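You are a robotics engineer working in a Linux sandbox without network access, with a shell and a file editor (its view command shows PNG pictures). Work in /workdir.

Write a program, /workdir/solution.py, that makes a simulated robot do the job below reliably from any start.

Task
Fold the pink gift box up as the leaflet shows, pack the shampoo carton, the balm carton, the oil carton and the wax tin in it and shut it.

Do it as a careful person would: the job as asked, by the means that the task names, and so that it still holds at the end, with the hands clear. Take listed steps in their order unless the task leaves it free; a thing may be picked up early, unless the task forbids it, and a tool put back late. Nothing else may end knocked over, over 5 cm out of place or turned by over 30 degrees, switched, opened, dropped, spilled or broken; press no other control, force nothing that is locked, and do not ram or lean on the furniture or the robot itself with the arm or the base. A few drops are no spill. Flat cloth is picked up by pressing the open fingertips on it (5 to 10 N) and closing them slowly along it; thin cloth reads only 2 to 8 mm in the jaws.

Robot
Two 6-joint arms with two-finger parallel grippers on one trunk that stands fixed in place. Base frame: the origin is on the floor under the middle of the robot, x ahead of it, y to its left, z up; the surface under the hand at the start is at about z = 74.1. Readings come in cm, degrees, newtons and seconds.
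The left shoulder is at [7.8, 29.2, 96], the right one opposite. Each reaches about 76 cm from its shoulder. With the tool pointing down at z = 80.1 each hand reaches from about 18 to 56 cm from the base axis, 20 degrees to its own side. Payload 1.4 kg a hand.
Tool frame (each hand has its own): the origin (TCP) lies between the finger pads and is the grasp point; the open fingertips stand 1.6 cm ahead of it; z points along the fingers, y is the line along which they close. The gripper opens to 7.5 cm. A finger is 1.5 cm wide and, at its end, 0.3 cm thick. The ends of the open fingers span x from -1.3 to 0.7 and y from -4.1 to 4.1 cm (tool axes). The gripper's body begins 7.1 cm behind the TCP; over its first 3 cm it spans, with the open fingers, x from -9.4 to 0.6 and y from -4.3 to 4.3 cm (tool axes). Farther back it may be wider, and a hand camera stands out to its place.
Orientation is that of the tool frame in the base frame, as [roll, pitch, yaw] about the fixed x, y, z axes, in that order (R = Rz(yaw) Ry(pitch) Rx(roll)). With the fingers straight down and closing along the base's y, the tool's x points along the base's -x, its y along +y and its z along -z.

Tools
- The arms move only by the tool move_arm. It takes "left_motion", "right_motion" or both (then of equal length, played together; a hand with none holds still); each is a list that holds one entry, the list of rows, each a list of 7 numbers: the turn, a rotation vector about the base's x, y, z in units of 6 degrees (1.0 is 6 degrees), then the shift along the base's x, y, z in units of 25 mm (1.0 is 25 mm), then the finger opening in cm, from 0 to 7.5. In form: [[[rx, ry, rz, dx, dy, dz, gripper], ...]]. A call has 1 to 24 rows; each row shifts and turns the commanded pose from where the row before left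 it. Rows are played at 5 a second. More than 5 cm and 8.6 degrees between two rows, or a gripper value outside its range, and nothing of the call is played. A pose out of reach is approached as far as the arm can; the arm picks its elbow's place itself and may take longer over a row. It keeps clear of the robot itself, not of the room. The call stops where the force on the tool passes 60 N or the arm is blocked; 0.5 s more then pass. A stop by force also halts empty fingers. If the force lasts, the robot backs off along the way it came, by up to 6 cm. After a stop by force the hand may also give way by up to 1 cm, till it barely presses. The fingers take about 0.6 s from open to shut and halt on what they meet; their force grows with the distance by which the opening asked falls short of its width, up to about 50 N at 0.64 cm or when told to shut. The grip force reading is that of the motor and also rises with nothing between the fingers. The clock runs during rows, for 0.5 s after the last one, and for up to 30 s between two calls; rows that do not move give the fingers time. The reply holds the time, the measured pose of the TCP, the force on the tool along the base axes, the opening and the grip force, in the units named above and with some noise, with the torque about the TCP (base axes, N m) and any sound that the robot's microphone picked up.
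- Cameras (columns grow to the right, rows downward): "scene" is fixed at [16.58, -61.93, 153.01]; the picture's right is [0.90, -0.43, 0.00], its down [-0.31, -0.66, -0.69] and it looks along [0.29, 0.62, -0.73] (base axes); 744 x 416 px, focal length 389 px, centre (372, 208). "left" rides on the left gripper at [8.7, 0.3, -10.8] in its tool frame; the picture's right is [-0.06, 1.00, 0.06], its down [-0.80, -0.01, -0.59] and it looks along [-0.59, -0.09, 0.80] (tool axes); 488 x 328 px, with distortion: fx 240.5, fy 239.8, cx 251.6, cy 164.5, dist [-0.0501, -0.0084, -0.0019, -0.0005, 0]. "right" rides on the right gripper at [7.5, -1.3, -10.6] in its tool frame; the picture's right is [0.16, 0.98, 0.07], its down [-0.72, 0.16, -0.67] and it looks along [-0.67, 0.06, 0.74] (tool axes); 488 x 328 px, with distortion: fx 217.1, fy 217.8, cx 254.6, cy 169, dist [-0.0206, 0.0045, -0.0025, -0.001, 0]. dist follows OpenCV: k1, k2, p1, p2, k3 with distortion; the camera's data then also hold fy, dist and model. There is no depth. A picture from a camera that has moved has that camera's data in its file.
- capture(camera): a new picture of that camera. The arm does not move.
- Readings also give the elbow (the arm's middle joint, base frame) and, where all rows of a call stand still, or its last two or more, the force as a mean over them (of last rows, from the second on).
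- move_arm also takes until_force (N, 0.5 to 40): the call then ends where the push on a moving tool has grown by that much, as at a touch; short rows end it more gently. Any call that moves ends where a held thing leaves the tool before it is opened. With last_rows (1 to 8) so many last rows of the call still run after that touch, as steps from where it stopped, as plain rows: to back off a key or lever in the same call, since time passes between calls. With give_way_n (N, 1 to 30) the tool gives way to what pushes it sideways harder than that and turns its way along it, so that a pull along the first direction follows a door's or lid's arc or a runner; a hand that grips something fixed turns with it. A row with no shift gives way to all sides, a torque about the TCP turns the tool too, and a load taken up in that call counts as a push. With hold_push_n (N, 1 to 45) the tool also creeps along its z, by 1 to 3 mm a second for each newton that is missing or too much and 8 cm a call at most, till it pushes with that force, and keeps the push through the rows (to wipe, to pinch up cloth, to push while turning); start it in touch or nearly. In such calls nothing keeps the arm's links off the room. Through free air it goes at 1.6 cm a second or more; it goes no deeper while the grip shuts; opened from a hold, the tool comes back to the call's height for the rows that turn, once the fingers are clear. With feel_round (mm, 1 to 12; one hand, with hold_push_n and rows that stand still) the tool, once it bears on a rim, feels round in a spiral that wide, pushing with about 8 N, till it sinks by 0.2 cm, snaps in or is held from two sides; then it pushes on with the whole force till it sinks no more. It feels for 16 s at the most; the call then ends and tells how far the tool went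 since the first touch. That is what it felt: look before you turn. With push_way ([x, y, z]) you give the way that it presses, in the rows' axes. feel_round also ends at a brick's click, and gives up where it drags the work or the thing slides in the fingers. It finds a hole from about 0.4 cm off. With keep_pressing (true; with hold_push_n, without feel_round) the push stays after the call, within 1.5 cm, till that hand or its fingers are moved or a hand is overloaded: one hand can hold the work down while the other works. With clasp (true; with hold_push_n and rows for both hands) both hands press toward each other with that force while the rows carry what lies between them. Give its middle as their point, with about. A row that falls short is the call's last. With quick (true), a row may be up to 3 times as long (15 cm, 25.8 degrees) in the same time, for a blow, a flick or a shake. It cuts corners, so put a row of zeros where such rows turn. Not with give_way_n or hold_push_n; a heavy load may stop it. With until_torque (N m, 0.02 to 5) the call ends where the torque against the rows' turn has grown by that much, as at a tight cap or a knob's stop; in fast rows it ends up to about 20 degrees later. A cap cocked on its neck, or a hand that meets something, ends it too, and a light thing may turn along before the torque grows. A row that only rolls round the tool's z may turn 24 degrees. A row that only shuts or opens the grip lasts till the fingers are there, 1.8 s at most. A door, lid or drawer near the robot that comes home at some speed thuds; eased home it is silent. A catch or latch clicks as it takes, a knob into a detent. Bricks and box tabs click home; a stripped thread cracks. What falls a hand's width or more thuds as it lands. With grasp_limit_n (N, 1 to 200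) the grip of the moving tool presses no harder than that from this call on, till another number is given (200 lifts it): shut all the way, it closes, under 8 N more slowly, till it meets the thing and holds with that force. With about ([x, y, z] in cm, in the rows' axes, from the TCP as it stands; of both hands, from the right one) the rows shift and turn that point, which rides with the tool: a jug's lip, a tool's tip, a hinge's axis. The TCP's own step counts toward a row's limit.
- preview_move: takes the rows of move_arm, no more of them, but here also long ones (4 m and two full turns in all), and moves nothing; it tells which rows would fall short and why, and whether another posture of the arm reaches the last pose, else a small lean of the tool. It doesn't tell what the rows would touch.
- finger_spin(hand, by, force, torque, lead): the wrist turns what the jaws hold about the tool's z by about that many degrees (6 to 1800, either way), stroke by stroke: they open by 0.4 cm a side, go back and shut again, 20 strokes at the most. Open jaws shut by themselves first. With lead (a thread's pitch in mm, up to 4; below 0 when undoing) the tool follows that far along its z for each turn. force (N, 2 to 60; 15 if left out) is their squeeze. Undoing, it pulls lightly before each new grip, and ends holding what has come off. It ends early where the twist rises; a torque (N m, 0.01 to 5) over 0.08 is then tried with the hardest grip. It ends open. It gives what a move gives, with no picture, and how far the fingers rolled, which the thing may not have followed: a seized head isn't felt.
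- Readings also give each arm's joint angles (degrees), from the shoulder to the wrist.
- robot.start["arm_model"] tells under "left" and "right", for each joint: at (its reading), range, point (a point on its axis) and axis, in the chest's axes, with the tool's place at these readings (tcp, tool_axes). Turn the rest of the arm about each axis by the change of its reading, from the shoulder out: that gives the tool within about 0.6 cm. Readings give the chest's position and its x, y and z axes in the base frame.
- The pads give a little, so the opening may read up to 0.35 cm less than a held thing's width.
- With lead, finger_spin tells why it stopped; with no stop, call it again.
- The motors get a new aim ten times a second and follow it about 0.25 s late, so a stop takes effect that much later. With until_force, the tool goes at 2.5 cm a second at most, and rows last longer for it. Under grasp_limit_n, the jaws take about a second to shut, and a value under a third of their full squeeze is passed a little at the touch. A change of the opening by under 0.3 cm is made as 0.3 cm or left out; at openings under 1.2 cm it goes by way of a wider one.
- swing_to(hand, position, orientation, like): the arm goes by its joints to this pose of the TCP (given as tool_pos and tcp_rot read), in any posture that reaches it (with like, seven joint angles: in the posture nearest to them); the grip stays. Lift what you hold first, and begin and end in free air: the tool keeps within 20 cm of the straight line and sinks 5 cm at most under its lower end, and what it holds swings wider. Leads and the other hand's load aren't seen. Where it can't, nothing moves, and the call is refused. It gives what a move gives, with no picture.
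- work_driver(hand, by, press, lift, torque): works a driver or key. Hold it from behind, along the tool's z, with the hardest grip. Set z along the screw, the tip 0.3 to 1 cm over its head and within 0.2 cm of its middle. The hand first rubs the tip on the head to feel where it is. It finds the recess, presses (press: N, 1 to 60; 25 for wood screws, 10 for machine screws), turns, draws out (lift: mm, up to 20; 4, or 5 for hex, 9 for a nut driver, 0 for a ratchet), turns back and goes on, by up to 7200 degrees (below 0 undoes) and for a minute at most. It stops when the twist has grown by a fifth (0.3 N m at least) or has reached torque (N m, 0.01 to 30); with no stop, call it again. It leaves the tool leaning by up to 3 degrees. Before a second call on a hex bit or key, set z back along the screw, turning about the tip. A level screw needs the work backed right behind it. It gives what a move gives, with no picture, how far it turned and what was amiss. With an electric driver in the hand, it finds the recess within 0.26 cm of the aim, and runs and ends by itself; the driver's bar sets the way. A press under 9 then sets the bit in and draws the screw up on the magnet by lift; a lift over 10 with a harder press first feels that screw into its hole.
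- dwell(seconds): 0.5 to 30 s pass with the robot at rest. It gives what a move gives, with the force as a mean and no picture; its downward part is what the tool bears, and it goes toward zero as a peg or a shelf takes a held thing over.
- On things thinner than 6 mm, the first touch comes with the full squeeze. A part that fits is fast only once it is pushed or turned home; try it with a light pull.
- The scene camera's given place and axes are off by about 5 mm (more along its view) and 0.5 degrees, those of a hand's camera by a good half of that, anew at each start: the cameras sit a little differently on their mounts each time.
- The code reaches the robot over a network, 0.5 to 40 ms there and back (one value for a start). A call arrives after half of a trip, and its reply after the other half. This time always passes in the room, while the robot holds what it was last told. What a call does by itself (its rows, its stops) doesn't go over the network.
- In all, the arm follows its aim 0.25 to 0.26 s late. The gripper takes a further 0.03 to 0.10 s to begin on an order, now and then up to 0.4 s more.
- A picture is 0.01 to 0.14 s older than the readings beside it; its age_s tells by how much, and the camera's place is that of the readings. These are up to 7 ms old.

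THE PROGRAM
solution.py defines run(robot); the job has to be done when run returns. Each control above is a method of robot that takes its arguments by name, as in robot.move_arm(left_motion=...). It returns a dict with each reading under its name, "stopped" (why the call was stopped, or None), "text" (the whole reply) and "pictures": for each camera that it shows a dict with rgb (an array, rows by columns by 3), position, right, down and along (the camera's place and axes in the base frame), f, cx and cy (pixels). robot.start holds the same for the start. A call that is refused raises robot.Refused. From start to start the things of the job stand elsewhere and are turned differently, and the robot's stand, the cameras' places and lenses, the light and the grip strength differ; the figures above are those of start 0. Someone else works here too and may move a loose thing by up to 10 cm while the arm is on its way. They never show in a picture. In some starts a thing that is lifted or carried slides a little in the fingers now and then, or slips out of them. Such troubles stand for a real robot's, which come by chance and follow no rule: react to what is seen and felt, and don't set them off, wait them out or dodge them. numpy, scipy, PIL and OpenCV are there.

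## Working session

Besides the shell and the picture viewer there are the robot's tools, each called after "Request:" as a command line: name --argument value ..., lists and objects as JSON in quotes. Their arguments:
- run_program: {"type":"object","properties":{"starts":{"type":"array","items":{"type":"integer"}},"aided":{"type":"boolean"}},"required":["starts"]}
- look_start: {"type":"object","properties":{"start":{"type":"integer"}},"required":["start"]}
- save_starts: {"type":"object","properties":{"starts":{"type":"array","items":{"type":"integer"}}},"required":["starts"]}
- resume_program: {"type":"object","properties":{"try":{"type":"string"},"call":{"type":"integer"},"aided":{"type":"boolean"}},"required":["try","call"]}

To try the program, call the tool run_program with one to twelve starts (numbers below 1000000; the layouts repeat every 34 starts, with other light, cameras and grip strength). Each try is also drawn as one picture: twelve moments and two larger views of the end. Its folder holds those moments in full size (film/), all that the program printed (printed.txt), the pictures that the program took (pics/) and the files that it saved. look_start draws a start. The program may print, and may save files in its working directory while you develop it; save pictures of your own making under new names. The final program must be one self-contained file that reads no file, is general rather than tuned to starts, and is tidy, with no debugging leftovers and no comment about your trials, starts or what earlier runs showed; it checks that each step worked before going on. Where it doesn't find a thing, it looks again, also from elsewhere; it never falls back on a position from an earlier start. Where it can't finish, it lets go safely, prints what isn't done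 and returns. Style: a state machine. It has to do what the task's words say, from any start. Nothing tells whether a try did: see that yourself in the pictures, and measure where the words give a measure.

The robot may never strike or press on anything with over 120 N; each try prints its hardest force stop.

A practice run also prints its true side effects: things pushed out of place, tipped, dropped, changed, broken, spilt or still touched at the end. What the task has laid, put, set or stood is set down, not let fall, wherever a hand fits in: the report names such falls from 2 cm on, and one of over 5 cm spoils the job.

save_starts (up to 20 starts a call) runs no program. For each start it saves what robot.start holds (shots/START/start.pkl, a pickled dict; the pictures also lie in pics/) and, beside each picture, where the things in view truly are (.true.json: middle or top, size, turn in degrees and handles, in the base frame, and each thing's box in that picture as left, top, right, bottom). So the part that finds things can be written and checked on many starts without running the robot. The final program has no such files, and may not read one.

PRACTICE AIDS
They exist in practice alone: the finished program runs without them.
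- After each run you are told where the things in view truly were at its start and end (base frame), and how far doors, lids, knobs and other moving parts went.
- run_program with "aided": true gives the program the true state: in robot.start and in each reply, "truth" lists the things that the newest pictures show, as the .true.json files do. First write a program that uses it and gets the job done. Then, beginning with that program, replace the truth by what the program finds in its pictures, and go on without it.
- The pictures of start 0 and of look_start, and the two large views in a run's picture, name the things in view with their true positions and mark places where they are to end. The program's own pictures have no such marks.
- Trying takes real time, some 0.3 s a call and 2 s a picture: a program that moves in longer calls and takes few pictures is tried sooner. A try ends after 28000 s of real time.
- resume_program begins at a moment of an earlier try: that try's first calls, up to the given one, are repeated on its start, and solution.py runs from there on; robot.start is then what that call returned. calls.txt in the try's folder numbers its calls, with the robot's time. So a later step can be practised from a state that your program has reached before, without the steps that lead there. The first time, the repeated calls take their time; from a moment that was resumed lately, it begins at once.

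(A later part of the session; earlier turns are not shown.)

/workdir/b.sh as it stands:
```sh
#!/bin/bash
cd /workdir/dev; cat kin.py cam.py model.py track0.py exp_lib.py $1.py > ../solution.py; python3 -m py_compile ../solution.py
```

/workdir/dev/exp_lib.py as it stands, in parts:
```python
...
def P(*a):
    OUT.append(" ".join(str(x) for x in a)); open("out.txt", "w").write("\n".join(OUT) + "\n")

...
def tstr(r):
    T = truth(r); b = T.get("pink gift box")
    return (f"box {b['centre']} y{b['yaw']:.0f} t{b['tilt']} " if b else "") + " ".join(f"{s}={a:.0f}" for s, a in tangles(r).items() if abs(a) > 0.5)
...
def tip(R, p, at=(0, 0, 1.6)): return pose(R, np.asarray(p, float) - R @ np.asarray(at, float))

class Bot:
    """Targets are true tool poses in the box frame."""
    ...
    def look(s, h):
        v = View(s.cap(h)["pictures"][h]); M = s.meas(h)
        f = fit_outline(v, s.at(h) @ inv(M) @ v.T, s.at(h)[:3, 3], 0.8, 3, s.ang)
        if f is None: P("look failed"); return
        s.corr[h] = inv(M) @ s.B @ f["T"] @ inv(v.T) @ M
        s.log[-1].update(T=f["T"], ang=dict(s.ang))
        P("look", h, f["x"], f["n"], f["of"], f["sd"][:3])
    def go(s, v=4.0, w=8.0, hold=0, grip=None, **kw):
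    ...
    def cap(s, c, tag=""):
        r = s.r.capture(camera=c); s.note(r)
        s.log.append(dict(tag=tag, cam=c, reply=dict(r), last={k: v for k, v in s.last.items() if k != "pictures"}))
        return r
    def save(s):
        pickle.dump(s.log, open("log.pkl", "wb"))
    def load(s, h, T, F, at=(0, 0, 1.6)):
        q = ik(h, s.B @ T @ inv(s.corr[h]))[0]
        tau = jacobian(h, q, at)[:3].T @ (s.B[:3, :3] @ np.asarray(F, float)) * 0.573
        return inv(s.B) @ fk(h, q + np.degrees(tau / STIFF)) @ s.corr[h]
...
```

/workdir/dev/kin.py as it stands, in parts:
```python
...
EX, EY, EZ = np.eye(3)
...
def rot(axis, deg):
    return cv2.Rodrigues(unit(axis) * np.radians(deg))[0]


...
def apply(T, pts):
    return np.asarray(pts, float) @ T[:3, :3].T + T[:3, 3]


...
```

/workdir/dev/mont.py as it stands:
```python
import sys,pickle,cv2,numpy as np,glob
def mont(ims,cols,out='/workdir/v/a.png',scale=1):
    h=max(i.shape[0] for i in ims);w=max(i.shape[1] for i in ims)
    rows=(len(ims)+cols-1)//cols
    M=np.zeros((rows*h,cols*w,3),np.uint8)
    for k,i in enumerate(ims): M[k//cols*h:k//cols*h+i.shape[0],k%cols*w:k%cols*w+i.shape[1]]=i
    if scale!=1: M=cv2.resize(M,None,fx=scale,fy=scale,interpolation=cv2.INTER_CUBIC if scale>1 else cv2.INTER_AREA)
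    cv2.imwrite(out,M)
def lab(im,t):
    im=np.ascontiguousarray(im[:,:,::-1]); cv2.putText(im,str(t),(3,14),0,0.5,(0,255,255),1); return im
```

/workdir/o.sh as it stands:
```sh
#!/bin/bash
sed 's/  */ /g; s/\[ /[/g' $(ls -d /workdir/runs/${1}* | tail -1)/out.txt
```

```bash
cd /workdir; ./o.sh | sed 's/box \[[^]]*\]//' | tail -n +3 | cut -c1-900
```

```text
{'stopped': None, 'text': 'right hand would fall short: row 1 (row 1: joint 4 at its end (1 is at the shoulder); short by 12.0 cm and 0.0 degrees; no clear posture reaches the last pose from here)', 'right hand would fall short': 'row 1 (row 1: joint 4 at its end (1 is at the shoulder); short by 12.0 cm and 0.0 degrees; no clear posture reaches the last pose from here)', 'truth': [{'name': 'pink gift box', 'centre': [43.2, 0.6, 73.3], 'size': [18.3, 16.3, 0.3], 'yaw': 1.0, 'tilt': 0, 'foot_top_z': [73.2, 73.5]}, {'name': 'shampoo carton', 'centre': [47.1, 37.3, 74.3], 'size': [10.0, 4.4, 2.4], 'yaw': 18.0, 'tilt': 0, 'foot_top_z': [73.2, 75.5]}, {'name': 'pink gift box inside', 'top': [43.2, 0.7, 73.5], 'size': [15.6, 12.6], 'yaw': 1.0}, {'name': 'balm carton', 'centre': [61.7, -30.0, 74.3], 'size': [9.7, 3.3, 2.3], 'yaw': 77.0, 'tilt': 0, 'foot_top_z': [73.2, 75.5]}, {'name': 'oil carto
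{'stopped': None, 'text': 'right hand would fall short: row 4, 5, 6 (row 4: joint 4 at its end (1 is at the shoulder); short by 2.0 cm and 0.0 degrees; no clear posture reaches the last pose from here)', 'right hand would fall short': 'row 4, 5, 6 (row 4: joint 4 at its end (1 is at the shoulder); short by 2.0 cm and 0.0 degrees; no clear posture reaches the last pose from here)', 'truth': [{'name': 'pink gift box', 'centre': [43.2, 0.6, 73.3], 'size': [18.3, 16.3, 0.3], 'yaw': 1.0, 'tilt': 0, 'foot_top_z': [73.2, 73.5]}, {'name': 'shampoo carton', 'centre': [47.1, 37.3, 74.3], 'size': [10.0, 4.4, 2.4], 'yaw': 18.0, 'tilt': 0, 'foot_top_z': [73.2, 75.5]}, {'name': 'pink gift box inside', 'top': [43.2, 0.7, 73.5], 'size': [15.6, 12.6], 'yaw': 1.0}, {'name': 'balm carton', 'centre': [61.7, -30.0, 74.3], 'size': [9.7, 3.3, 2.3], 'yaw': 77.0, 'tilt': 0, 'foot_top_z': [73.2, 75.5]}, {'name': 
t=2.0 l tip [-1.13 2.18 3.89] err [-0.13 0.17 -0.09] F [-2. 0. 1.] g 0.0  y1 t0 
look left [-0.28 0.26 0.06 0.73 -0.24 2.19] 111 119 [0.24 0.2 0.08]
t=3.4 l tip [-1.08 2.17 0.58] err [-0.08 0.17 0.09] F [-2. 0. 0.] g 0.0  y1 t0 
t=5.3 l tip [-1.32 2.44 -0.14] err [2.06 -2.72 4.48] F [-0. 1. 12.] g 0.0  y1 t0 
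look right [-0.15 -0.97 -0.47 -0.62 2.23 0.69] 133 139 [0.03 0.22 0.07]
 touch [-15.2 -2.6 -0.15] [-2.6 -3.9 13.8]  y1 t0 
 push [-13.57 -2.75 0.02] [-7.8 -1.4 0.7]  y1 t0 
 5 [-13.52 -2.76 0.11] [-7.4 -0.9 0.4]  y1 t0 side-=1
 10 [-13.48 -2.77 0.3 ] [-7.1 -2. -1.1]  y1 t0 side-=3
 15 [-13.44 -2.77 0.56] [-7. -1.8 -0.4]  y1 t0 side-=6
 20 [-13.41 -2.78 0.84] [-5.5 -0.8 -1.9]  y1 t0 side-=9
 25 [-9.23 -1.53 3.04] [1.7 1.4 -2.7]  y1 t0 
 30 [-9.06 -1.42 3.75] [1. -0.5 -1.1]  y1 t0 
 40 [-9.41 -1.72 3.78] [-0.3 0.3 -0.7]  y1 t0 
 50 [-9.73 -1.68 4.04] [0. -1. -1.1]  y1 t0 
 50 [-10.05 -1.43 4.39] [0.3 -0.4 -1.2]  y1 t0 
 50 [-11.33 -1.96 2.91] [-0.8 -0.3 1.1]  y1 t0 
 30 [-12.09 -2.08 1.92] [0.3 -0.5 1. ]  y1 t0 
 15 [-12.47 -2.09 1.06] [-0.1 -0.6 -0.5]  y1 t0 
 70 [-10.63 -2.28 2.96] [-0.3 0. -0.7]  y1 t0 
 90 [-9.22 -2.05 3.65] [-0.3 -0.6 0. ]  y1 t0 
 60 [-11.07 -2.21 2.81] [1.1 0.1 -0.4]  y1 t0 
 40 [-11.87 -1.98 2.3 ] [0.4 -0.8 0.2]  y1 t0 
 20 [-12.39 -2.09 1.38] [0.5 0. 0.1]  y1 t0 
 90 [-9.31 -2.08 3.37] [-0.7 -0.6 0.5]  y1 t0 
 120 [-7.47 -2.06 3.15] [-0.6 -0.4 -0.3]  y1 t0 
 90 [-9.25 -2.21 3.19] [1.2 0.8 -0.3]  y1 t0 
 70 [-10.47 -2.21 3.17] [1.1 0.3 0.1]  y1 t0 
 40 [-11.94 -2.19 2.18] [-0.4 0. 0.1]  y1 t0 
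 140 [-6.47 -2.17 2.25] [-0.5 -0.1 1. ]  y1 t0 
 90 [-9.13 -2.18 3.23] [0.3 0.2 0.8]  y1 t0 
 40 [-11.93 -2.25 2. ] [0.1 -0.2 -0.3]  y1 t0 
 y1 t0 
 y1 t0 
```

```bash
cd /workdir; sed -i 's/^MID, HALF = .*/MID, HALF = 0.145, 0.145/' dev/model.py; cat > dev/e5.py <<'E'
def main(robot):
    b = Bot(robot)
    b.look("left"); b.look("right"); b.quiet = True
    RL = rot(EX, -45) @ rot(EZ, -15) @ D
    b.go(left=tip(RL, (0, 2, 4)), grip=0)
    b.look("left")
    H = tip(RL, (0, 2, 0.5))
    b.go(left=H, v=1)
    b.go(left=b.load("left", H, (-2, 0, -13)), v=1)
    Z = rot(EZ, 90) @ D
    def st(tag):
        P("  ", tag, apply(b.at("right"), at), np.array(b.last["right_ft_force"]).round(1), tstr(b.last))
    def ori(beta, lean, yaw): return rot(EZ, yaw) @ rot(EY, -beta) @ rot(EX, lean) @ Z
    y = -3
    g = 3.0
    at = (-0.6, g / 2, 1.6)
    R = ori(12, -3, -15)
    b.go(right=tip(ori(12, 15, -15), (-14.8, y, 3), at), grip=g, hold=1)
    b.look("right")
    b.go(right=tip(R, (-14.8, y, 0.7), at), v=1)
    b.go(right=tip(R, (-14.8, y, -0.8), at), v=0.5); st("touch")
    z0 = apply(b.at("right"), at)[2]
    def arc(a, rad): return np.array([-9.16 - rad * np.cos(np.radians(a)), y, z0 + rad * np.sin(np.radians(a))])
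    def step(R, a, F, rad=4.7):
        b.go(right=b.load("right", tip(R, arc(a, rad), at), F, at), v=0.7, w=5); st(f"{a} {F}"); b.cap("right")
    step(R, 0, (7, 0, -1))
    step(R, 6, (7, 0, 1.5))
    step(ori(12, 15, -15), 6, (7, 0, 1))
    step(ori(12, 30, -15), 6, (7, 0, 1))
    step(ori(20, 30, 0), 6, (7, 0, 1))
    step(ori(25, 30, 20), 6, (6, 0, 0.5))
    step(ori(35, 30, 20), 6, (6, 0, 0.5))
    step(ori(35, 30, 20), 6, (0, 0, 0))
    at = (0.4, g / 2, 1.6); R = ori(35, 30, 20)
    for a, F in [(5, (6, 0, 1)), (10, (6, 0, 1)), (20, (5, 0, 1)), (30, (4, 0, 1)), (45, (3, 0, 0))]:
        step(R, a, F, 4.2)
    for a, rad in [(50, 3.4), (30, 3.4), (15, 3.4), (5, 3.4), (40, 3.4), (70, 3.4), (100, 3.4), (80, 3.4), (60, 3.4), (40, 3.4), (20, 3.4), (90, 3.4), (120, 3.4), (140, 3.4), (110, 3.4), (90, 3.4), (70, 3.4), (40, 3.4)]:
        step(ori(35 if a < 60 else 20, 30, 20), a, (0, 0, 0), rad)
    robot.dwell(seconds=30); P(tstr(b.cap("scene")))
    b.save()
E
./b.sh e5
```

```text
(no output)
```

Request:
run_program --starts '[15]' --aided true

```text
start 15: the program ran to its end; ended at 79 s after 75 calls; force stops 0; side effects: care box is still touched; picture: runs/012_start15/film.png
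truly, at the start (base frame, cm): pink gift box middle [43.2, 0.6, 73.3], turned 1.0 degrees; shampoo carton middle [47.1, 37.3, 74.3], turned 18.0 degrees; pink gift box inside top [43.2, 0.7, 73.5], turned 1.0 degrees; balm carton middle [61.7, -30.0, 74.3], turned 77.0 degrees; oil carton middle [29.0, -41.9, 74.3], turned 81.0 degrees; wax tin middle [27.2, 32.5, 74.3], turned -140.0 degrees; pink gift box left lid wing middle [32.3, 21.2, 73.3], turned to 0.0 degrees (shut 90.0, open 0.0); pink gift box lid middle [42.9, 21.1, 73.3], turned to 0.0 degrees (shut 90.0, open 0.0); pink gift box left back ear middle [31.5, 10.8, 73.3], turned to 0.0 degrees (shut 90.0, open 0.0); pink gift box back wall middle [43.0, 11.1, 73.3], turned to -0.0 degrees (shut 90.0, open 0.0); pink gift box left front ear middle [31.9, -10.4, 73.3], turned to -0.0 degrees (shut 90.0, open 0.0); pink gift box lid flap middle [42.7, 30.6, 73.3], turned to 0.0 degrees (shut 90.0, open 0.0); pink gift box wall top middle [43.5, -12.6, 73.3], turned to -0.0 degrees (shut 90.0, open 0.0); pink gift box inner wall middle [43.5, -15.3, 73.3], turned to 0.0 degrees (shut 90.0, open 0.0); pink gift box front wall middle [43.4, -10.0, 73.3], turned to -0.0 degrees (shut 90.0, open 0.0); pink gift box left side middle [31.7, 0.4, 73.3], turned to 0.0 degrees (shut 90.0, open 0.0)
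truly, at the end (base frame, cm): pink gift box middle [43.2, 0.6, 73.3], turned 1.0 degrees; shampoo carton middle [47.1, 37.3, 74.3], turned 18.0 degrees; pink gift box inside top [43.2, 0.7, 73.5], turned 1.0 degrees; balm carton middle [61.7, -30.0, 74.3], turned 77.0 degrees; oil carton middle [29.0, -41.9, 74.3], turned 81.0 degrees; wax tin middle [27.2, 32.5, 74.3], turned -140.0 degrees; pink gift box left side middle [31.7, 0.3, 73.3], turned to 0.0 degrees (shut 90.0, open 0.0); pink gift box back wall middle [43.0, 11.1, 73.3], turned to 0.0 degrees (shut 90.0, open 0.0); pink gift box left front ear middle [31.9, -10.4, 73.3], turned to 0.0 degrees (shut 90.0, open 0.0); pink gift box right side middle [54.7, 0.8, 73.3], turned to 0.0 degrees (shut 90.0, open 0.0); pink gift box left back ear middle [31.5, 10.8, 73.3], turned to 0.0 degrees (shut 90.0, open 0.0); pink gift box right back ear middle [54.5, 11.2, 73.3], turned to 0.0 degrees (shut 90.0, open 0.0); pink gift box front wall middle [43.4, -10.0, 73.3], turned to -0.0 degrees (shut 90.0, open 0.0); pink gift box wall top middle [43.5, -12.7, 73.3], turned to -0.0 degrees (shut 90.0, open 0.0); pink gift box lid middle [42.8, 21.1, 73.3], turned to -0.0 degrees (shut 90.0, open 0.0); pink gift box inner wall middle [43.5, -15.3, 73.3], turned to 0.0 degrees (shut 90.0, open 0.0)
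truly, parts that move: pink gift box left lid wing turns from 90 (shut) to 0 (open) degrees: 0 at the start, 0 to 0 on the way, 0 at the end; pink gift box lid turns from 90 (shut) to 0 (open) degrees: 0 at the start, 0 to 0 on the way, -0 at the end; pink gift box left back ear turns from 90 (shut) to 0 (open) degrees: 0 at the start, 0 to 0 on the way, 0 at the end; pink gift box back wall turns from 90 (shut) to 0 (open) degrees: -0 at the start, -0 to -0 on the way, 0 at the end; pink gift box left front ear turns from 90 (shut) to 0 (open) degrees: -0 at the start, -0 to -0 on the way, 0 at the end; pink gift box lid flap turns from 90 (shut) to 0 (open) degrees: 0 at the start, 0 to 0 on the way, 0 at the end; pink gift box wall top turns from 90 (shut) to 0 (open) degrees: -0 at the start, -0 to -0 on the way, -0 at the end; pink gift box inner wall turns from 90 (shut) to 0 (open) degrees: 0 at the start, 0 to 0 on the way, 0 at the end
```

```bash
cd /workdir; ./o.sh | sed 's/box \[[^]]*\]//' | tail -n +4 | cut -c1-200
```

```text
look right [-0.14 -1.18 0.09 -0.95 2.44 0.51] 105 119 [0.04 0.07 0.11]
 touch [-14.78 -2.93 0.29] [-1.3 0.2 4.6]  y1 t0 
 0 (7, 0, -1) [-13.82 -3.04 0.39] [-8.5 -1.2 0. ]  y1 t0 
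 6 (7, 0, 1.5) [-13.77 -3.02 0.72] [-6.6 0.2 -2.2]  y1 t0 side-=3
 6 (7, 0, 1) [-13.58 -2.99 0.81] [-4.5 2.4 -3. ]  y1 t0 side-=5
 6 (7, 0, 1) [-13.42 -3.02 0.94] [-4.5 1.4 -0.5]  y1 t0 side-=7
 6 (7, 0, 1) [-13.37 -2.86 1.03] [-6.9 -0.8 3.2]  y1 t0 side-=1
 6 (6, 0, 0.5) [-13.46 -2.82 1.06] [-7.6 -0.9 0.8]  y1 t0 side-=2
 6 (6, 0, 0.5) [-13.62 -2.9 1.21] [-7.6 -3.4 8.1]  y1 t0 side-=2
 6 (0, 0, 0) [-14.01 -2.64 1.18] [-2.9 -3.1 5.2]  y1 t0 side-=2
 5 (6, 0, 1) [-13.04 -3.56 0.87] [-7.4 -4.6 7.8]  y1 t0 side-=2
 10 (6, 0, 1) [-13.04 -3.55 0.92] [-7.8 -2.6 1.1]  y1 t0 side-=2
 20 (5, 0, 1) [-13.03 -3.53 1.32] [-5.9 -0.2 -3.2]  y1 t0 side-=7
 30 (4, 0, 1) [-10.64 -2.49 3.91] [1.4 -0.7 -1.7]  y1 t0 
 45 (3, 0, 0) [-10.37 -2.68 4.34] [-1.1 -2.6 0.6]  y1 t0 
 50 (0, 0, 0) [-11.37 -2.96 2.92] [-1.5 -0.1 -0.2]  y1 t0 
 30 (0, 0, 0) [-11.93 -2.88 2.1 ] [1.4 -0.3 0.3]  y1 t0 
 15 (0, 0, 0) [-12.32 -2.91 1.28] [0.2 -0.9 1.9]  y1 t0 
 5 (0, 0, 0) [-12.17 -2.61 1.09] [0.2 -0.5 1.9]  y1 t0 
 40 (0, 0, 0) [-11.86 -3.02 2.22] [-0.9 0. -0.6]  y1 t0 
 70 (0, 0, 0) [-10.33 -2.77 3.58] [-0.4 -0.6 -1.2]  y1 t0 
 100 (0, 0, 0) [-8.61 -2.9 3.65] [-1. -1.3 1. ]  y1 t0 
 80 (0, 0, 0) [-9.81 -3. 3.28] [-0.7 0.3 -0.4]  y1 t0 
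 60 (0, 0, 0) [-10.87 -3.02 2.97] [1. -1. 0.4]  y1 t0 
 40 (0, 0, 0) [-11.69 -2.82 2.65] [1.1 1. 1.2]  y1 t0 
 20 (0, 0, 0) [-12.33 -2.92 1.55] [-0.3 -1.9 2. ]  y1 t0 
 90 (0, 0, 0) [-9.2 -2.86 3.71] [-0.8 -1.2 -0.9]  y1 t0 
 120 (0, 0, 0) [-7.49 -2.86 3.22] [-2.2 -0.8 -0.1]  y1 t0 
 140 (0, 0, 0) [-6.75 -2.93 2.41] [-1.1 -1.6 0.6]  y1 t0 
 110 (0, 0, 0) [-7.93 -2.84 3.19] [2.1 2. -1.6]  y1 t0 
 90 (0, 0, 0) [-9.19 -2.99 3.4 ] [0.3 0.9 -1.2]  y1 t0 
 70 (0, 0, 0) [-10.34 -2.87 3.21] [1.2 1.2 -0.9]  y1 t0 
 40 (0, 0, 0) [-11.66 -2.87 2.5 ] [1. 1.2 -0.6]  y1 t0 
 y1 t0 
```

```bash
cd /workdir; ls; ls dev runs; cat b.sh o.sh; cat dev/exp_lib.py
```

```text
__pycache__
b.sh
dev
o.sh
pics
runs
shots
solution.py
start0
v
dev:
cam.py
e1.py
e2.py
e3.py
e4.py
e5.py
exp_lib.py
kin.py
model.py
mont.py
tools.py
track0.py

runs:
003_start15
004_start15
005_start15
006_start15
007_start15
008_start15
009_start15
010_start15
011_start15
012_start15
#!/bin/bash
cd /workdir/dev; cat kin.py cam.py model.py track0.py exp_lib.py $1.py > ../solution.py; python3 -m py_compile ../solution.py
#!/bin/bash
sed 's/  */ /g; s/\[ /[/g' $(ls -d /workdir/runs/${1}* | tail -1)/out.txt
import pickle, time
OUT = []
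def P(*a):
    OUT.append(" ".join(str(x) for x in a)); open("out.txt", "w").write("\n".join(OUT) + "\n")

def read_pose(r, h):
    return pose(Rotation.from_euler("xyz", r[h + "_tcp_rot"], degrees=True).as_matrix(), r[h + "_tool_pos"])

def frame(z, x):
    z = unit(z); x = np.asarray(x, float); x = unit(x - z * (x @ z))
    return np.column_stack([x, np.cross(z, x), z])

def lerp(A, B, t):
    return pose(from_rotvec(rotvec(B[:3, :3] @ A[:3, :3].T) * t) @ A[:3, :3], A[:3, 3] + t * (B[:3, 3] - A[:3, 3]))

def truth(r): return {t["name"].replace("pink gift box ", ""): t for t in (r.get("truth") or [])}
SHORT = {"left side":"side-","right side":"side+","left front ear":"fear-","right front ear":"fear+","left back ear":"bear-","right back ear":"bear+","front wall":"front","wall top":"rim","inner wall":"inner","back wall":"back","lid":"lid","left lid wing":"wing-","right lid wing":"wing+","lid flap":"flap"}
def tangles(r):
    T = truth(r); return {s: T[n]["now"] for n, s in SHORT.items() if n in T}
def tstr(r):
    T = truth(r); b = T.get("pink gift box")
    return (f"box {b['centre']} y{b['yaw']:.0f} t{b['tilt']} " if b else "") + " ".join(f"{s}={a:.0f}" for s, a in tangles(r).items() if abs(a) > 0.5)
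D = frame(-EZ, -EX)
def tip(R, p, at=(0, 0, 1.6)): return pose(R, np.asarray(p, float) - R @ np.asarray(at, float))

class Bot:
    """Targets are true tool poses in the box frame."""
    def __init__(s, robot):
        np.set_printoptions(suppress=True, linewidth=200, precision=2)
        s.r = robot; s.last = robot.start
        s.cmd = {h: read_pose(s.last, h) for h in HANDS}
        s.grip = {h: min(7.5, max(0, s.last[h + "_grip_width"])) for h in HANDS}
        s.corr = {h: np.eye(4) for h in HANDS}
        s.log = []; s.ang = {}; s.B = None; s.quiet = False
        s.cap("scene"); s.rebase()
    def rebase(s):
        t = s.box
        s.B = pose(rot(EZ, t["yaw"]), t["centre"][:2] + [t["foot_top_z"][0]])
    def note(s, r):
        s.ang.update(tangles(r)); s.box = truth(r).get("pink gift box") or s.box
    def meas(s, h): return read_pose(s.last, h)
    def at(s, h): return inv(s.B) @ s.meas(h) @ s.corr[h]
    def aim(s, h): return inv(s.B) @ s.cmd[h] @ s.corr[h]
    def err(s, h): return s.at(h)[:3, 3] - s.aim(h)[:3, 3]
    def look(s, h):
        v = View(s.cap(h)["pictures"][h]); M = s.meas(h)
        f = fit_outline(v, s.at(h) @ inv(M) @ v.T, s.at(h)[:3, 3], 0.8, 3, s.ang)
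        if f is None: P("look failed"); return
        s.corr[h] = inv(M) @ s.B @ f["T"] @ inv(v.T) @ M
        s.log[-1].update(T=f["T"], ang=dict(s.ang))
        P("look", h, f["x"], f["n"], f["of"], f["sd"][:3])
    def go(s, v=4.0, w=8.0, hold=0, grip=None, **kw):
        tg = {h: kw.pop(h) for h in HANDS if h in kw}
        tg = {h: [s.B @ t @ inv(s.corr[h]) for t in (T if isinstance(T, list) else [T])] for h, T in tg.items()}
        rows = {h: [] for h in tg}
        for k in range(max(len(T) for T in tg.values())):
            n = 1
            for h in tg:
                T = tg[h][min(k, len(tg[h]) - 1)]
                n = max(n, int(np.ceil(max(np.linalg.norm(T[:3, 3] - s.cmd[h][:3, 3]) / v, np.linalg.norm(rotvec(T[:3, :3] @ s.cmd[h][:3, :3].T)) / w))))
            for h in tg:
                T = tg[h][min(k, len(tg[h]) - 1)]
                q, m = ik(h, T)
                if m < 0: P("UNREACHABLE", h, q)
                g = grip.get(h) if isinstance(grip, dict) else grip
                g = s.grip[h] if g is None else g[k] if isinstance(g, list) else g
                d = list(rotvec(T[:3, :3] @ s.cmd[h][:3, :3].T) / 6 / n) + list((T[:3, 3] - s.cmd[h][:3, 3]) / 2.5 / n)
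                rows[h] += [[float(x) for x in d] + [float(np.clip(s.grip[h] + (g - s.grip[h]) * (i + 1) / n, 0, 7.5))] for i in range(n)]
                s.cmd[h] = T; s.grip[h] = g
        for h in tg: rows[h] += [[0.0] * 6 + [float(s.grip[h])]] * hold
        for i in range(0, len(rows[h]), 24):
            s.last = s.r.move_arm(**{h + "_motion": [rows[h][i:i + 24]] for h in tg}, **kw)
            s.note(s.last)
            for l in s.last["text"].split("\n"):
                if not l.startswith(("clock", "left_", "right_", "chest")) and "joints allow" not in l: P("  >>", l)
            if s.last["stopped"] or "out of reach" in s.last["text"]:
                s.cap("scene"); s.save(); raise SystemExit
        for h in tg:
            if not s.quiet: P(f"t={s.last['clock']:.1f} {h[0]} tip {apply(s.at(h),(0,0,1.6))} err {s.err(h)} F {np.array(s.last[h+'_ft_force']).round(0)} g {s.last[h+'_grip_width']}", tstr(s.last))
        s.log.append(dict(cam=None, cmd=dict(s.cmd), last=s.last))
        return s.last
    def cap(s, c, tag=""):
        r = s.r.capture(camera=c); s.note(r)
        s.log.append(dict(tag=tag, cam=c, reply=dict(r), last={k: v for k, v in s.last.items() if k != "pictures"}))
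        return r
    def save(s):
        pickle.dump(s.log, open("log.pkl", "wb"))
    def load(s, h, T, F, at=(0, 0, 1.6)):
        q = ik(h, s.B @ T @ inv(s.corr[h]))[0]
        tau = jacobian(h, q, at)[:3].T @ (s.B[:3, :3] @ np.asarray(F, float)) * 0.573
        return inv(s.B) @ fk(h, q + np.degrees(tau / STIFF)) @ s.corr[h]
STIFF = np.array([70.0, 70, 70, 10, 10, 10])

def run(robot):
    try: main(robot)
    except SystemExit: P("aborted")
```

```bash
cd /workdir; cat dev/kin.py dev/cam.py dev/model.py dev/track0.py; cat dev/e5.py; cat dev/tools.py
```

```text
import numpy as np
import cv2
from scipy.spatial.transform import Rotation

EX, EY, EZ = np.eye(3)
HANDS = ("left", "right")
LOW = np.array([-148.0, -88.0, 2.0, -88.0, 2.0, -118.0])
HIGH = np.array([173.0, 118.0, 175.0, 88.0, 178.0, 118.0])


def unit(v):
    v = np.asarray(v, float)
    return v / np.linalg.norm(v)


def rot(axis, deg):
    return cv2.Rodrigues(unit(axis) * np.radians(deg))[0]


def rotvec(R):
    return np.degrees(Rotation.from_matrix(R).as_rotvec())


def from_rotvec(v):
    return cv2.Rodrigues(np.radians(np.asarray(v, float)))[0]


def pose(R=np.eye(3), p=(0, 0, 0)):
    T = np.eye(4)
    T[:3, :3], T[:3, 3] = R, p
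    return T


def inv(T):
    return pose(T[:3, :3].T, -T[:3, :3].T @ T[:3, 3])


def apply(T, pts):
    return np.asarray(pts, float) @ T[:3, :3].T + T[:3, 3]


def fk(hand, q):
    s = 1 if hand == "left" else -1
    T = pose(rot(EZ, -s * q[0]), (6, 30 * s, 96))
    T = T @ pose(rot(EY, q[1]), (2, 0, 0)) @ pose(rot(EY, q[2] - 90), (0, 0, 26.4))
    T = T @ pose(rot(EY, q[3] - 90), (24.5, 0, 6)) @ pose(rot(EX, s * (q[4] - 90)), (0, 0, -7.4))
    return T @ pose(rot(EZ, s * q[5])) @ pose(np.diag([-1.0, 1, -1]), (-4.4, 0, -16.63))


def ik(hand, T):
    """Joint angles for a tool pose, and the least margin to a limit (degrees; below 0 is out of reach)."""
    s = 1 if hand == "left" else -1
    w = apply(T, (-4.4, 0, -16.63)) - (6, 30 * s, 96)
    az = np.degrees(np.arctan2(w[1], w[0]))
    M = rot(EZ, -az) @ T[:3, :3] @ np.diag([-1.0, 1, -1])
    pitch = np.arctan2(M[0, 2], M[2, 2])
    roll = np.degrees(np.arcsin(np.clip(-M[1, 2], -1, 1)))
    spin = np.degrees(np.arctan2(M[1, 0], M[1, 1]))
    r = np.hypot(w[0], w[1]) - 2 + 7.4 * np.sin(pitch)
    h = w[2] + 7.4 * np.cos(pitch)
    a, b = 26.4, np.hypot(24.5, 6)
    d = np.hypot(r, h)
    bend = np.arccos(np.clip((d * d - a * a - b * b) / (2 * a * b), -1, 1))
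    q2 = np.degrees(np.arctan2(r, h) - np.arctan2(b * np.sin(bend), a + b * np.cos(bend)))
    q3 = np.degrees(bend + np.arctan2(6, 24.5))
    q = np.array([-s * az, q2, q3, 180 + np.degrees(pitch) - q2 - q3, 90 + s * roll, s * spin])
    return q, min((q - LOW).min(), (HIGH - q).min(), 5 * (a + b - 0.5 - d))


def jacobian(hand, q, at=(0, 0, 0)):
    """Shift (cm) of a tool point and turn (degrees) of the tool for each degree of each joint."""
    T = fk(hand, q)
    cols = []
    for u in np.eye(6):
        U = fk(hand, q + 0.01 * u)
        cols.append(np.concatenate([apply(U, at) - apply(T, at), rotvec(U[:3, :3] @ T[:3, :3].T)]) / 0.01)
    return np.array(cols).T


class View:
    """One picture with its lens and its camera pose (camera to base)."""

    def __init__(self, pic):
        self.rgb = np.asarray(pic["rgb"], np.uint8)
        self.h, self.w = self.rgb.shape[:2]
        u, _, vt = np.linalg.svd(np.column_stack([pic["right"], pic["down"], pic["along"]]))
        self.T = pose(u @ vt, pic["position"])
        self.f = np.array([pic["f"], pic.get("fy") or pic["f"]], float)
        self.c = np.array([pic["cx"], pic["cy"]], float) - 0.5
        self.dist = np.zeros(5) if pic.get("dist") is None else np.asarray(pic["dist"], float)

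    def lens(self, P):
        z = np.maximum(P[..., 2], 0.5)
        x, y = P[..., 0] / z, P[..., 1] / z
        k1, k2, p1, p2, k3 = self.dist
        r = np.minimum(x * x + y * y, 2.6)
        g = 1 + r * (k1 + r * (k2 + r * k3))
        xc, yc = np.clip(x, -1.6, 1.6), np.clip(y, -1.6, 1.6)
        u = x * g + 2 * p1 * xc * yc + p2 * (r + 2 * xc * xc)
        v = y * g + p1 * (r + 2 * yc * yc) + 2 * p2 * xc * yc
        return np.stack([u, v], -1) * self.f + self.c

    def project(self, pts, T=None):
        return self.lens(apply(inv(self.T if T is None else T), pts))

    def rays(self, px):
        K = np.array([[self.f[0], 0, self.c[0]], [0, self.f[1], self.c[1]], [0, 0, 1]])
        n = cv2.undistortPoints(np.asarray(px, float).reshape(-1, 1, 2), K, self.dist).reshape(-1, 2)
        return np.column_stack([n, np.ones(len(n))])

    def on_plane(self, px, z, T=None):
        T = self.T if T is None else T
        d = self.rays(px) @ T[:3, :3].T
        return T[:3, 3] + d * ((z - T[2, 3]) / np.minimum(d[:, 2], -1e-3))[:, None]


# The blank in its own frame: origin on the table under the floor's middle, y toward the lid.
MID, HALF = 0.145, 0.145
WX, WY, WALL = 9.16, 8.16, 4.72


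def mirrored(half):
    return half + [(-x, y) for x, y in half[::-1]]


def blank_panels():
    """name: (parent, point on the crease, crease axis, outline)."""
    P = {
        "floor": (None, (0, 0), EX, mirrored([(WX, -WY), (WX, WY)])),
        "front": ("floor", (0, -WY), -EX, mirrored([(WX, -12.88), (WX, -WY)])),
        "rim": ("front", (0, -12.88), -EX, mirrored([(8.68, -13.54), (8.68, -12.88)])),
        "inner": ("rim", (0, -13.54), -EX, mirrored([(3.4, -17.95), (3.4, -18.18), (6.75, -18.18), (6.75, -17.95),
                                                     (8.68, -17.95), (8.68, -13.54)])),
        "back": ("floor", (0, WY), EX, mirrored([(WX, WY), (WX, 12.87)])),
        "lid": ("back", (0, 12.87), EX, mirrored([(8.7, 12.87), (8.7, 28.16)])),
        "flap": ("lid", (0, 28.16), EX, mirrored([(8.2, 28.16), (7.0, 32.0)])),
    }
    for s, tag in ((1, "+"), (-1, "-")):
        for name, parent, at, axis, outline in (
            ("side", "floor", (WX, 0), -s * EY, [(WX, -7.82), (13.9, -7.82), (13.9, 7.82), (WX, 7.82)]),
            ("fear", "side" + tag, (0, -7.82), -EX,
             [(9.36, -13.66), (12.55, -13.66), (13.72, -11.7), (13.72, -7.82), (9.36, -7.82)]),
            ("bear", "side" + tag, (0, 7.82), EX,
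             [(9.36, 7.82), (13.72, 7.82), (13.72, 11.3), (12.55, 13.1), (9.36, 13.1)]),
            ("wing", "lid", (8.7, 0), -s * EY,
             [(8.7, 13.5), (9.7, 13.85), (10.9, 15.0), (11.8, 16.3), (12.5, 17.7), (12.5, 26.0), (8.7, 27.45)]),
        ):
            P[name + tag] = (parent, (s * at[0], at[1]), axis, [(s * x, y) for x, y in outline][::s])
    return P


PANELS = blank_panels()
NAMES = list(PANELS)
SLOTS = [[(x, -7.78), (x, -7.26), (x + 3.65, -7.26), (x + 3.65, -7.78)] for x in (-6.9, 3.25)]


def cell(xy):
    ij = np.rint((np.asarray(xy) + (16, 20)) * 20)
    return np.clip(ij, 0, (639, 1079)).astype(np.int32)


def blank_map():
    """Raster of the flat blank: each cell holds its panel's number, or -1."""
    M = np.full((1080, 640), -1, np.int32)
    for i, name in enumerate(NAMES):
        cv2.fillPoly(M, [cell(PANELS[name][3])], i)
    for slot in SLOTS:
        cv2.fillPoly(M, [cell(slot)], -1)
    return M


MAP = blank_map()


def panel_at(xy):
    ij = cell(xy)
    return MAP[ij[..., 1], ij[..., 0]]


def edge_samples(step=0.5):
    """Points along all panel edges: panel number, place, direction, and the panel across the edge."""
    out = []
    for i, name in enumerate(NAMES):
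        for loop in [PANELS[name][3]] + (SLOTS if name == "floor" else []):
            loop = np.array(loop, float)
            for a, b in zip(loop, np.roll(loop, -1, 0)):
                n, t = int(round(np.linalg.norm(b - a) / step)), unit(b - a)
                for k in range(n):
                    p = a + (b - a) * (k + 0.5) / n
                    out.append((i, *p, *t, panel_at(p + 0.09 * np.array([t[1], -t[0]]))))
    return np.array(out)


EDGES = edge_samples()


def folded(angles):
    """Pose of each panel (flat coordinates to box frame) for these crease angles."""
    T = {}
    for name, (parent, at, axis, _) in PANELS.items():
        R, o = rot(axis, angles.get(name, 0.0)), np.array([*at, MID])
        T[name] = T[parent] @ pose(R, o - R @ o) if parent else np.eye(4)
    return T


def first_hit(panels, eye, targets):
    """For rays from eye through targets: the first panel met (-1 for none), and how far along (1 at the target)."""
    which, far = np.full(len(targets), -1), np.full(len(targets), np.inf)
    for i, name in enumerate(NAMES):
        Ti = inv(panels[name])
        o, d = apply(Ti, eye), (targets - eye) @ Ti[:3, :3].T
        t = (MID + HALF * np.sign(o[2] - MID) - o[2]) / np.where(abs(d[:, 2]) < 1e-6, 1e-6, d[:, 2])
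        hit = (t > 0) & (t < far) & (panel_at(o[:2] + t[:, None] * d[:, :2]) == i)
        which[hit], far[hit] = i, t[hit]
    return which, far


def sample(img, px):
    px = np.asarray(px, np.float32)
    return cv2.remap(img, px[..., 0], px[..., 1], cv2.INTER_LINEAR, borderMode=cv2.BORDER_REPLICATE)


def visible_edges(view, T, panels):
    """Edge samples that the camera at T (box frame) sees, with their picture normals and what lies beyond each."""
    idx = EDGES[:, 0].astype(int)
    M = np.array([panels[n] for n in NAMES])[idx]
    eye = T[:3, 3]
    flat = np.column_stack([EDGES[:, 1:3], np.full(len(idx), MID), np.ones(len(idx))])
    P = np.einsum("nij,nj->ni", M, flat)[:, :3]
    facing = np.einsum("ni,ni->n", M[:, :3, 2], eye - P) / np.linalg.norm(eye - P, axis=1)
    flat[:, 2] += HALF * np.sign(facing)
    P = np.einsum("nij,nj->ni", M, flat)[:, :3]
    px = view.project(P, T)
    along = view.project(P + 0.5 * np.einsum("nij,nj->ni", M[:, :3, :2], EDGES[:, 3:5]), T) - px
    length = np.linalg.norm(along, axis=1) + 1e-6
    normal = np.column_stack([-along[:, 1], along[:, 0]]) * (np.sign(facing) / length)[:, None]
    depth = apply(inv(T), P)[:, 2]
    ok = (depth > 3) & (abs(facing) > 0.1) & (px > 4).all(1) & (px < (view.w - 5, view.h - 5)).all(1)
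    k = np.flatnonzero(ok)
    if len(k):
        k = k[(1 - first_hit(panels, eye, P[k])[1]) * depth[k] < 0.3]
    if not len(k):
        return None
    behind = first_hit(panels, eye, eye + view.rays(px[k] + 2.5 * normal[k]) @ T[:3, :3].T)[0]
    return dict(panel=idx[k], flat=flat[k], px=px[k], normal=normal[k], behind=behind, length=length[k], k=k)


def fit_outline(view, T0, pivot, sig_p, sig_r, angles=None, reach=(24, 16, 10, 7, 5, 3, 2, 1.5, 1.5)):
    panels = folded(angles or {})
    M = np.array([panels[n] for n in NAMES])
    rgb = cv2.GaussianBlur(view.rgb.astype(np.float32), (0, 0), 0.8)
    pink = rgb[..., 0] - rgb[..., 1] - np.maximum(0, rgb[..., 1] - rgb[..., 2])
    bright = rgb.max(2)
    def cam(x):
        R = from_rotvec(x[3:])
        return pose(R, pivot + x[:3] - R @ pivot) @ T0
    x = np.zeros(6)
    prior = np.diag(1 / np.concatenate([np.broadcast_to(sig_p, 3), np.broadcast_to(sig_r, 3)]) ** 2.0)
    for sg in reach:
        T = cam(x)
        e = visible_edges(view, T, panels)
        if e is None: return None
        e = {k: v[e["behind"] < 0] for k, v in e.items()}
        if len(e["px"]) < 8: return None
        P = np.einsum("nij,nj->ni", M[e["panel"]], e["flat"])[:, :3]
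        s = np.arange(-int(2 * sg) - 4, int(2 * sg) + 5)
        line = e["px"][:, None] + s[None, :, None] * e["normal"][:, None]
        prof = sample(pink, line)
        level = max(np.percentile(prof.max(1), 65), 8)
        prof = np.minimum(prof, 1.2 * level) / level
        g = prof[:, :-2] - prof[:, 2:]
        lum = sample(bright, line)
        lit = np.roll(lum, -3, 1)[:, 1:-1] > 0.38 * np.roll(lum, 3, 1)[:, 1:-1]
        score = g * lit * np.exp(-0.5 * (s[1:-1] / (sg + 1)) ** 2)
        score[:, 1:-1] *= (g[:, 1:-1] >= g[:, 2:]) & (g[:, 1:-1] >= g[:, :-2])
        j = score[:, 2:-2].argmax(1) + 2
        r = np.arange(len(j))
        a, b, c = g[r, j - 1], g[r, j], g[r, j + 1]
        d = s[j + 1] + np.clip(0.5 * (c - a) / np.maximum(2 * b - a - c, 1e-3), -0.5, 0.5)
        w0 = (b > 0.2) * (score[r, j] > 0) * np.minimum(e["length"] / 8, 1)
        J = np.stack([((view.project(P, cam(x + 0.01 * u)) - e["px"]) * e["normal"]).sum(1) / 0.01 for u in np.eye(6)], 1)
        dx = np.zeros(6)
        for scale in (sg, 0.6 * sg, 0.4 * sg):
            w = w0 / (1 + ((d - J @ dx) / scale) ** 2) ** 2 / max(1, 0.3 * sg) ** 2
            H = J.T @ (J * w[:, None])
            dx = np.linalg.solve(H + prior, J.T @ (w * d) - prior @ x)
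        x += dx
    res = d - J @ dx
    good = (w0 > 0) & (abs(res) < 1.2)
    return dict(T=cam(x), x=x, H=H, sd=np.sqrt(np.diag(np.linalg.inv(H + prior))), n=int(good.sum()), of=int((w0 > 0).sum()), res=res, k=e["k"], found=w0 > 0, J=J, e=e)


def draw(view, T, angles=None, scale=1):
    im = cv2.resize(view.rgb, None, fx=scale, fy=scale, interpolation=cv2.INTER_CUBIC)
    e = visible_edges(view, T, folded(angles or {}))
    if e:
        for p, b in zip(e["px"], e["behind"]):
            cv2.circle(im, tuple(np.rint((p + 0.5) * scale - 0.5).astype(int).tolist()), 1 if scale > 1 else 0, (0, 255, 0) if b < 0 else (0, 0, 255), -1)
    return im
def main(robot):
    b = Bot(robot)
    b.look("left"); b.look("right"); b.quiet = True
    RL = rot(EX, -45) @ rot(EZ, -15) @ D
    b.go(left=tip(RL, (0, 2, 4)), grip=0)
    b.look("left")
    H = tip(RL, (0, 2, 0.5))
    b.go(left=H, v=1)
    b.go(left=b.load("left", H, (-2, 0, -13)), v=1)
    Z = rot(EZ, 90) @ D
    def st(tag):
        P("  ", tag, apply(b.at("right"), at), np.array(b.last["right_ft_force"]).round(1), tstr(b.last))
    def ori(beta, lean, yaw): return rot(EZ, yaw) @ rot(EY, -beta) @ rot(EX, lean) @ Z
    y = -3
    g = 3.0
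    at = (-0.6, g / 2, 1.6)
    R = ori(12, -3, -15)
    b.go(right=tip(ori(12, 15, -15), (-14.8, y, 3), at), grip=g, hold=1)
    b.look("right")
    b.go(right=tip(R, (-14.8, y, 0.7), at), v=1)
    b.go(right=tip(R, (-14.8, y, -0.8), at), v=0.5); st("touch")
    z0 = apply(b.at("right"), at)[2]
    def arc(a, rad): return np.array([-9.16 - rad * np.cos(np.radians(a)), y, z0 + rad * np.sin(np.radians(a))])
    def step(R, a, F, rad=4.7):
        b.go(right=b.load("right", tip(R, arc(a, rad), at), F, at), v=0.7, w=5); st(f"{a} {F}"); b.cap("right")
    step(R, 0, (7, 0, -1))
    step(R, 6, (7, 0, 1.5))
    step(ori(12, 15, -15), 6, (7, 0, 1))
    step(ori(12, 30, -15), 6, (7, 0, 1))
    step(ori(20, 30, 0), 6, (7, 0, 1))
    step(ori(25, 30, 20), 6, (6, 0, 0.5))
    step(ori(35, 30, 20), 6, (6, 0, 0.5))
    step(ori(35, 30, 20), 6, (0, 0, 0))
    at = (0.4, g / 2, 1.6); R = ori(35, 30, 20)
    for a, F in [(5, (6, 0, 1)), (10, (6, 0, 1)), (20, (5, 0, 1)), (30, (4, 0, 1)), (45, (3, 0, 0))]:
        step(R, a, F, 4.2)
    for a, rad in [(50, 3.4), (30, 3.4), (15, 3.4), (5, 3.4), (40, 3.4), (70, 3.4), (100, 3.4), (80, 3.4), (60, 3.4), (40, 3.4), (20, 3.4), (90, 3.4), (120, 3.4), (140, 3.4), (110, 3.4), (90, 3.4), (70, 3.4), (40, 3.4)]:
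        step(ori(35 if a < 60 else 20, 30, 20), a, (0, 0, 0), rad)
    robot.dwell(seconds=30); P(tstr(b.cap("scene")))
    b.save()
import sys,json,pickle,glob
sys.path.insert(0,'/workdir/dev')
from mont import mont,lab
for _f in ['kin','cam','model','track0','exp_lib']: exec(open(f'/workdir/dev/{_f}.py').read())
np.set_printoptions(precision=2,suppress=True,linewidth=200)
def shot(i):
    s=pickle.load(open(f'/workdir/shots/{i}/start.pkl','rb'));T={}
    for c in ['scene','left','right']:
        for t in json.load(open(f'/workdir/shots/{i}/pics/000_{c}.true.json'))['things']: T[t['name'].replace('pink gift box ','')]=t
    return s,T
def boxpose(T):
    b=T['pink gift box'];return pose(rot(EZ,b['yaw']),b['centre'][:2]+[b['centre'][2]-.15])
```

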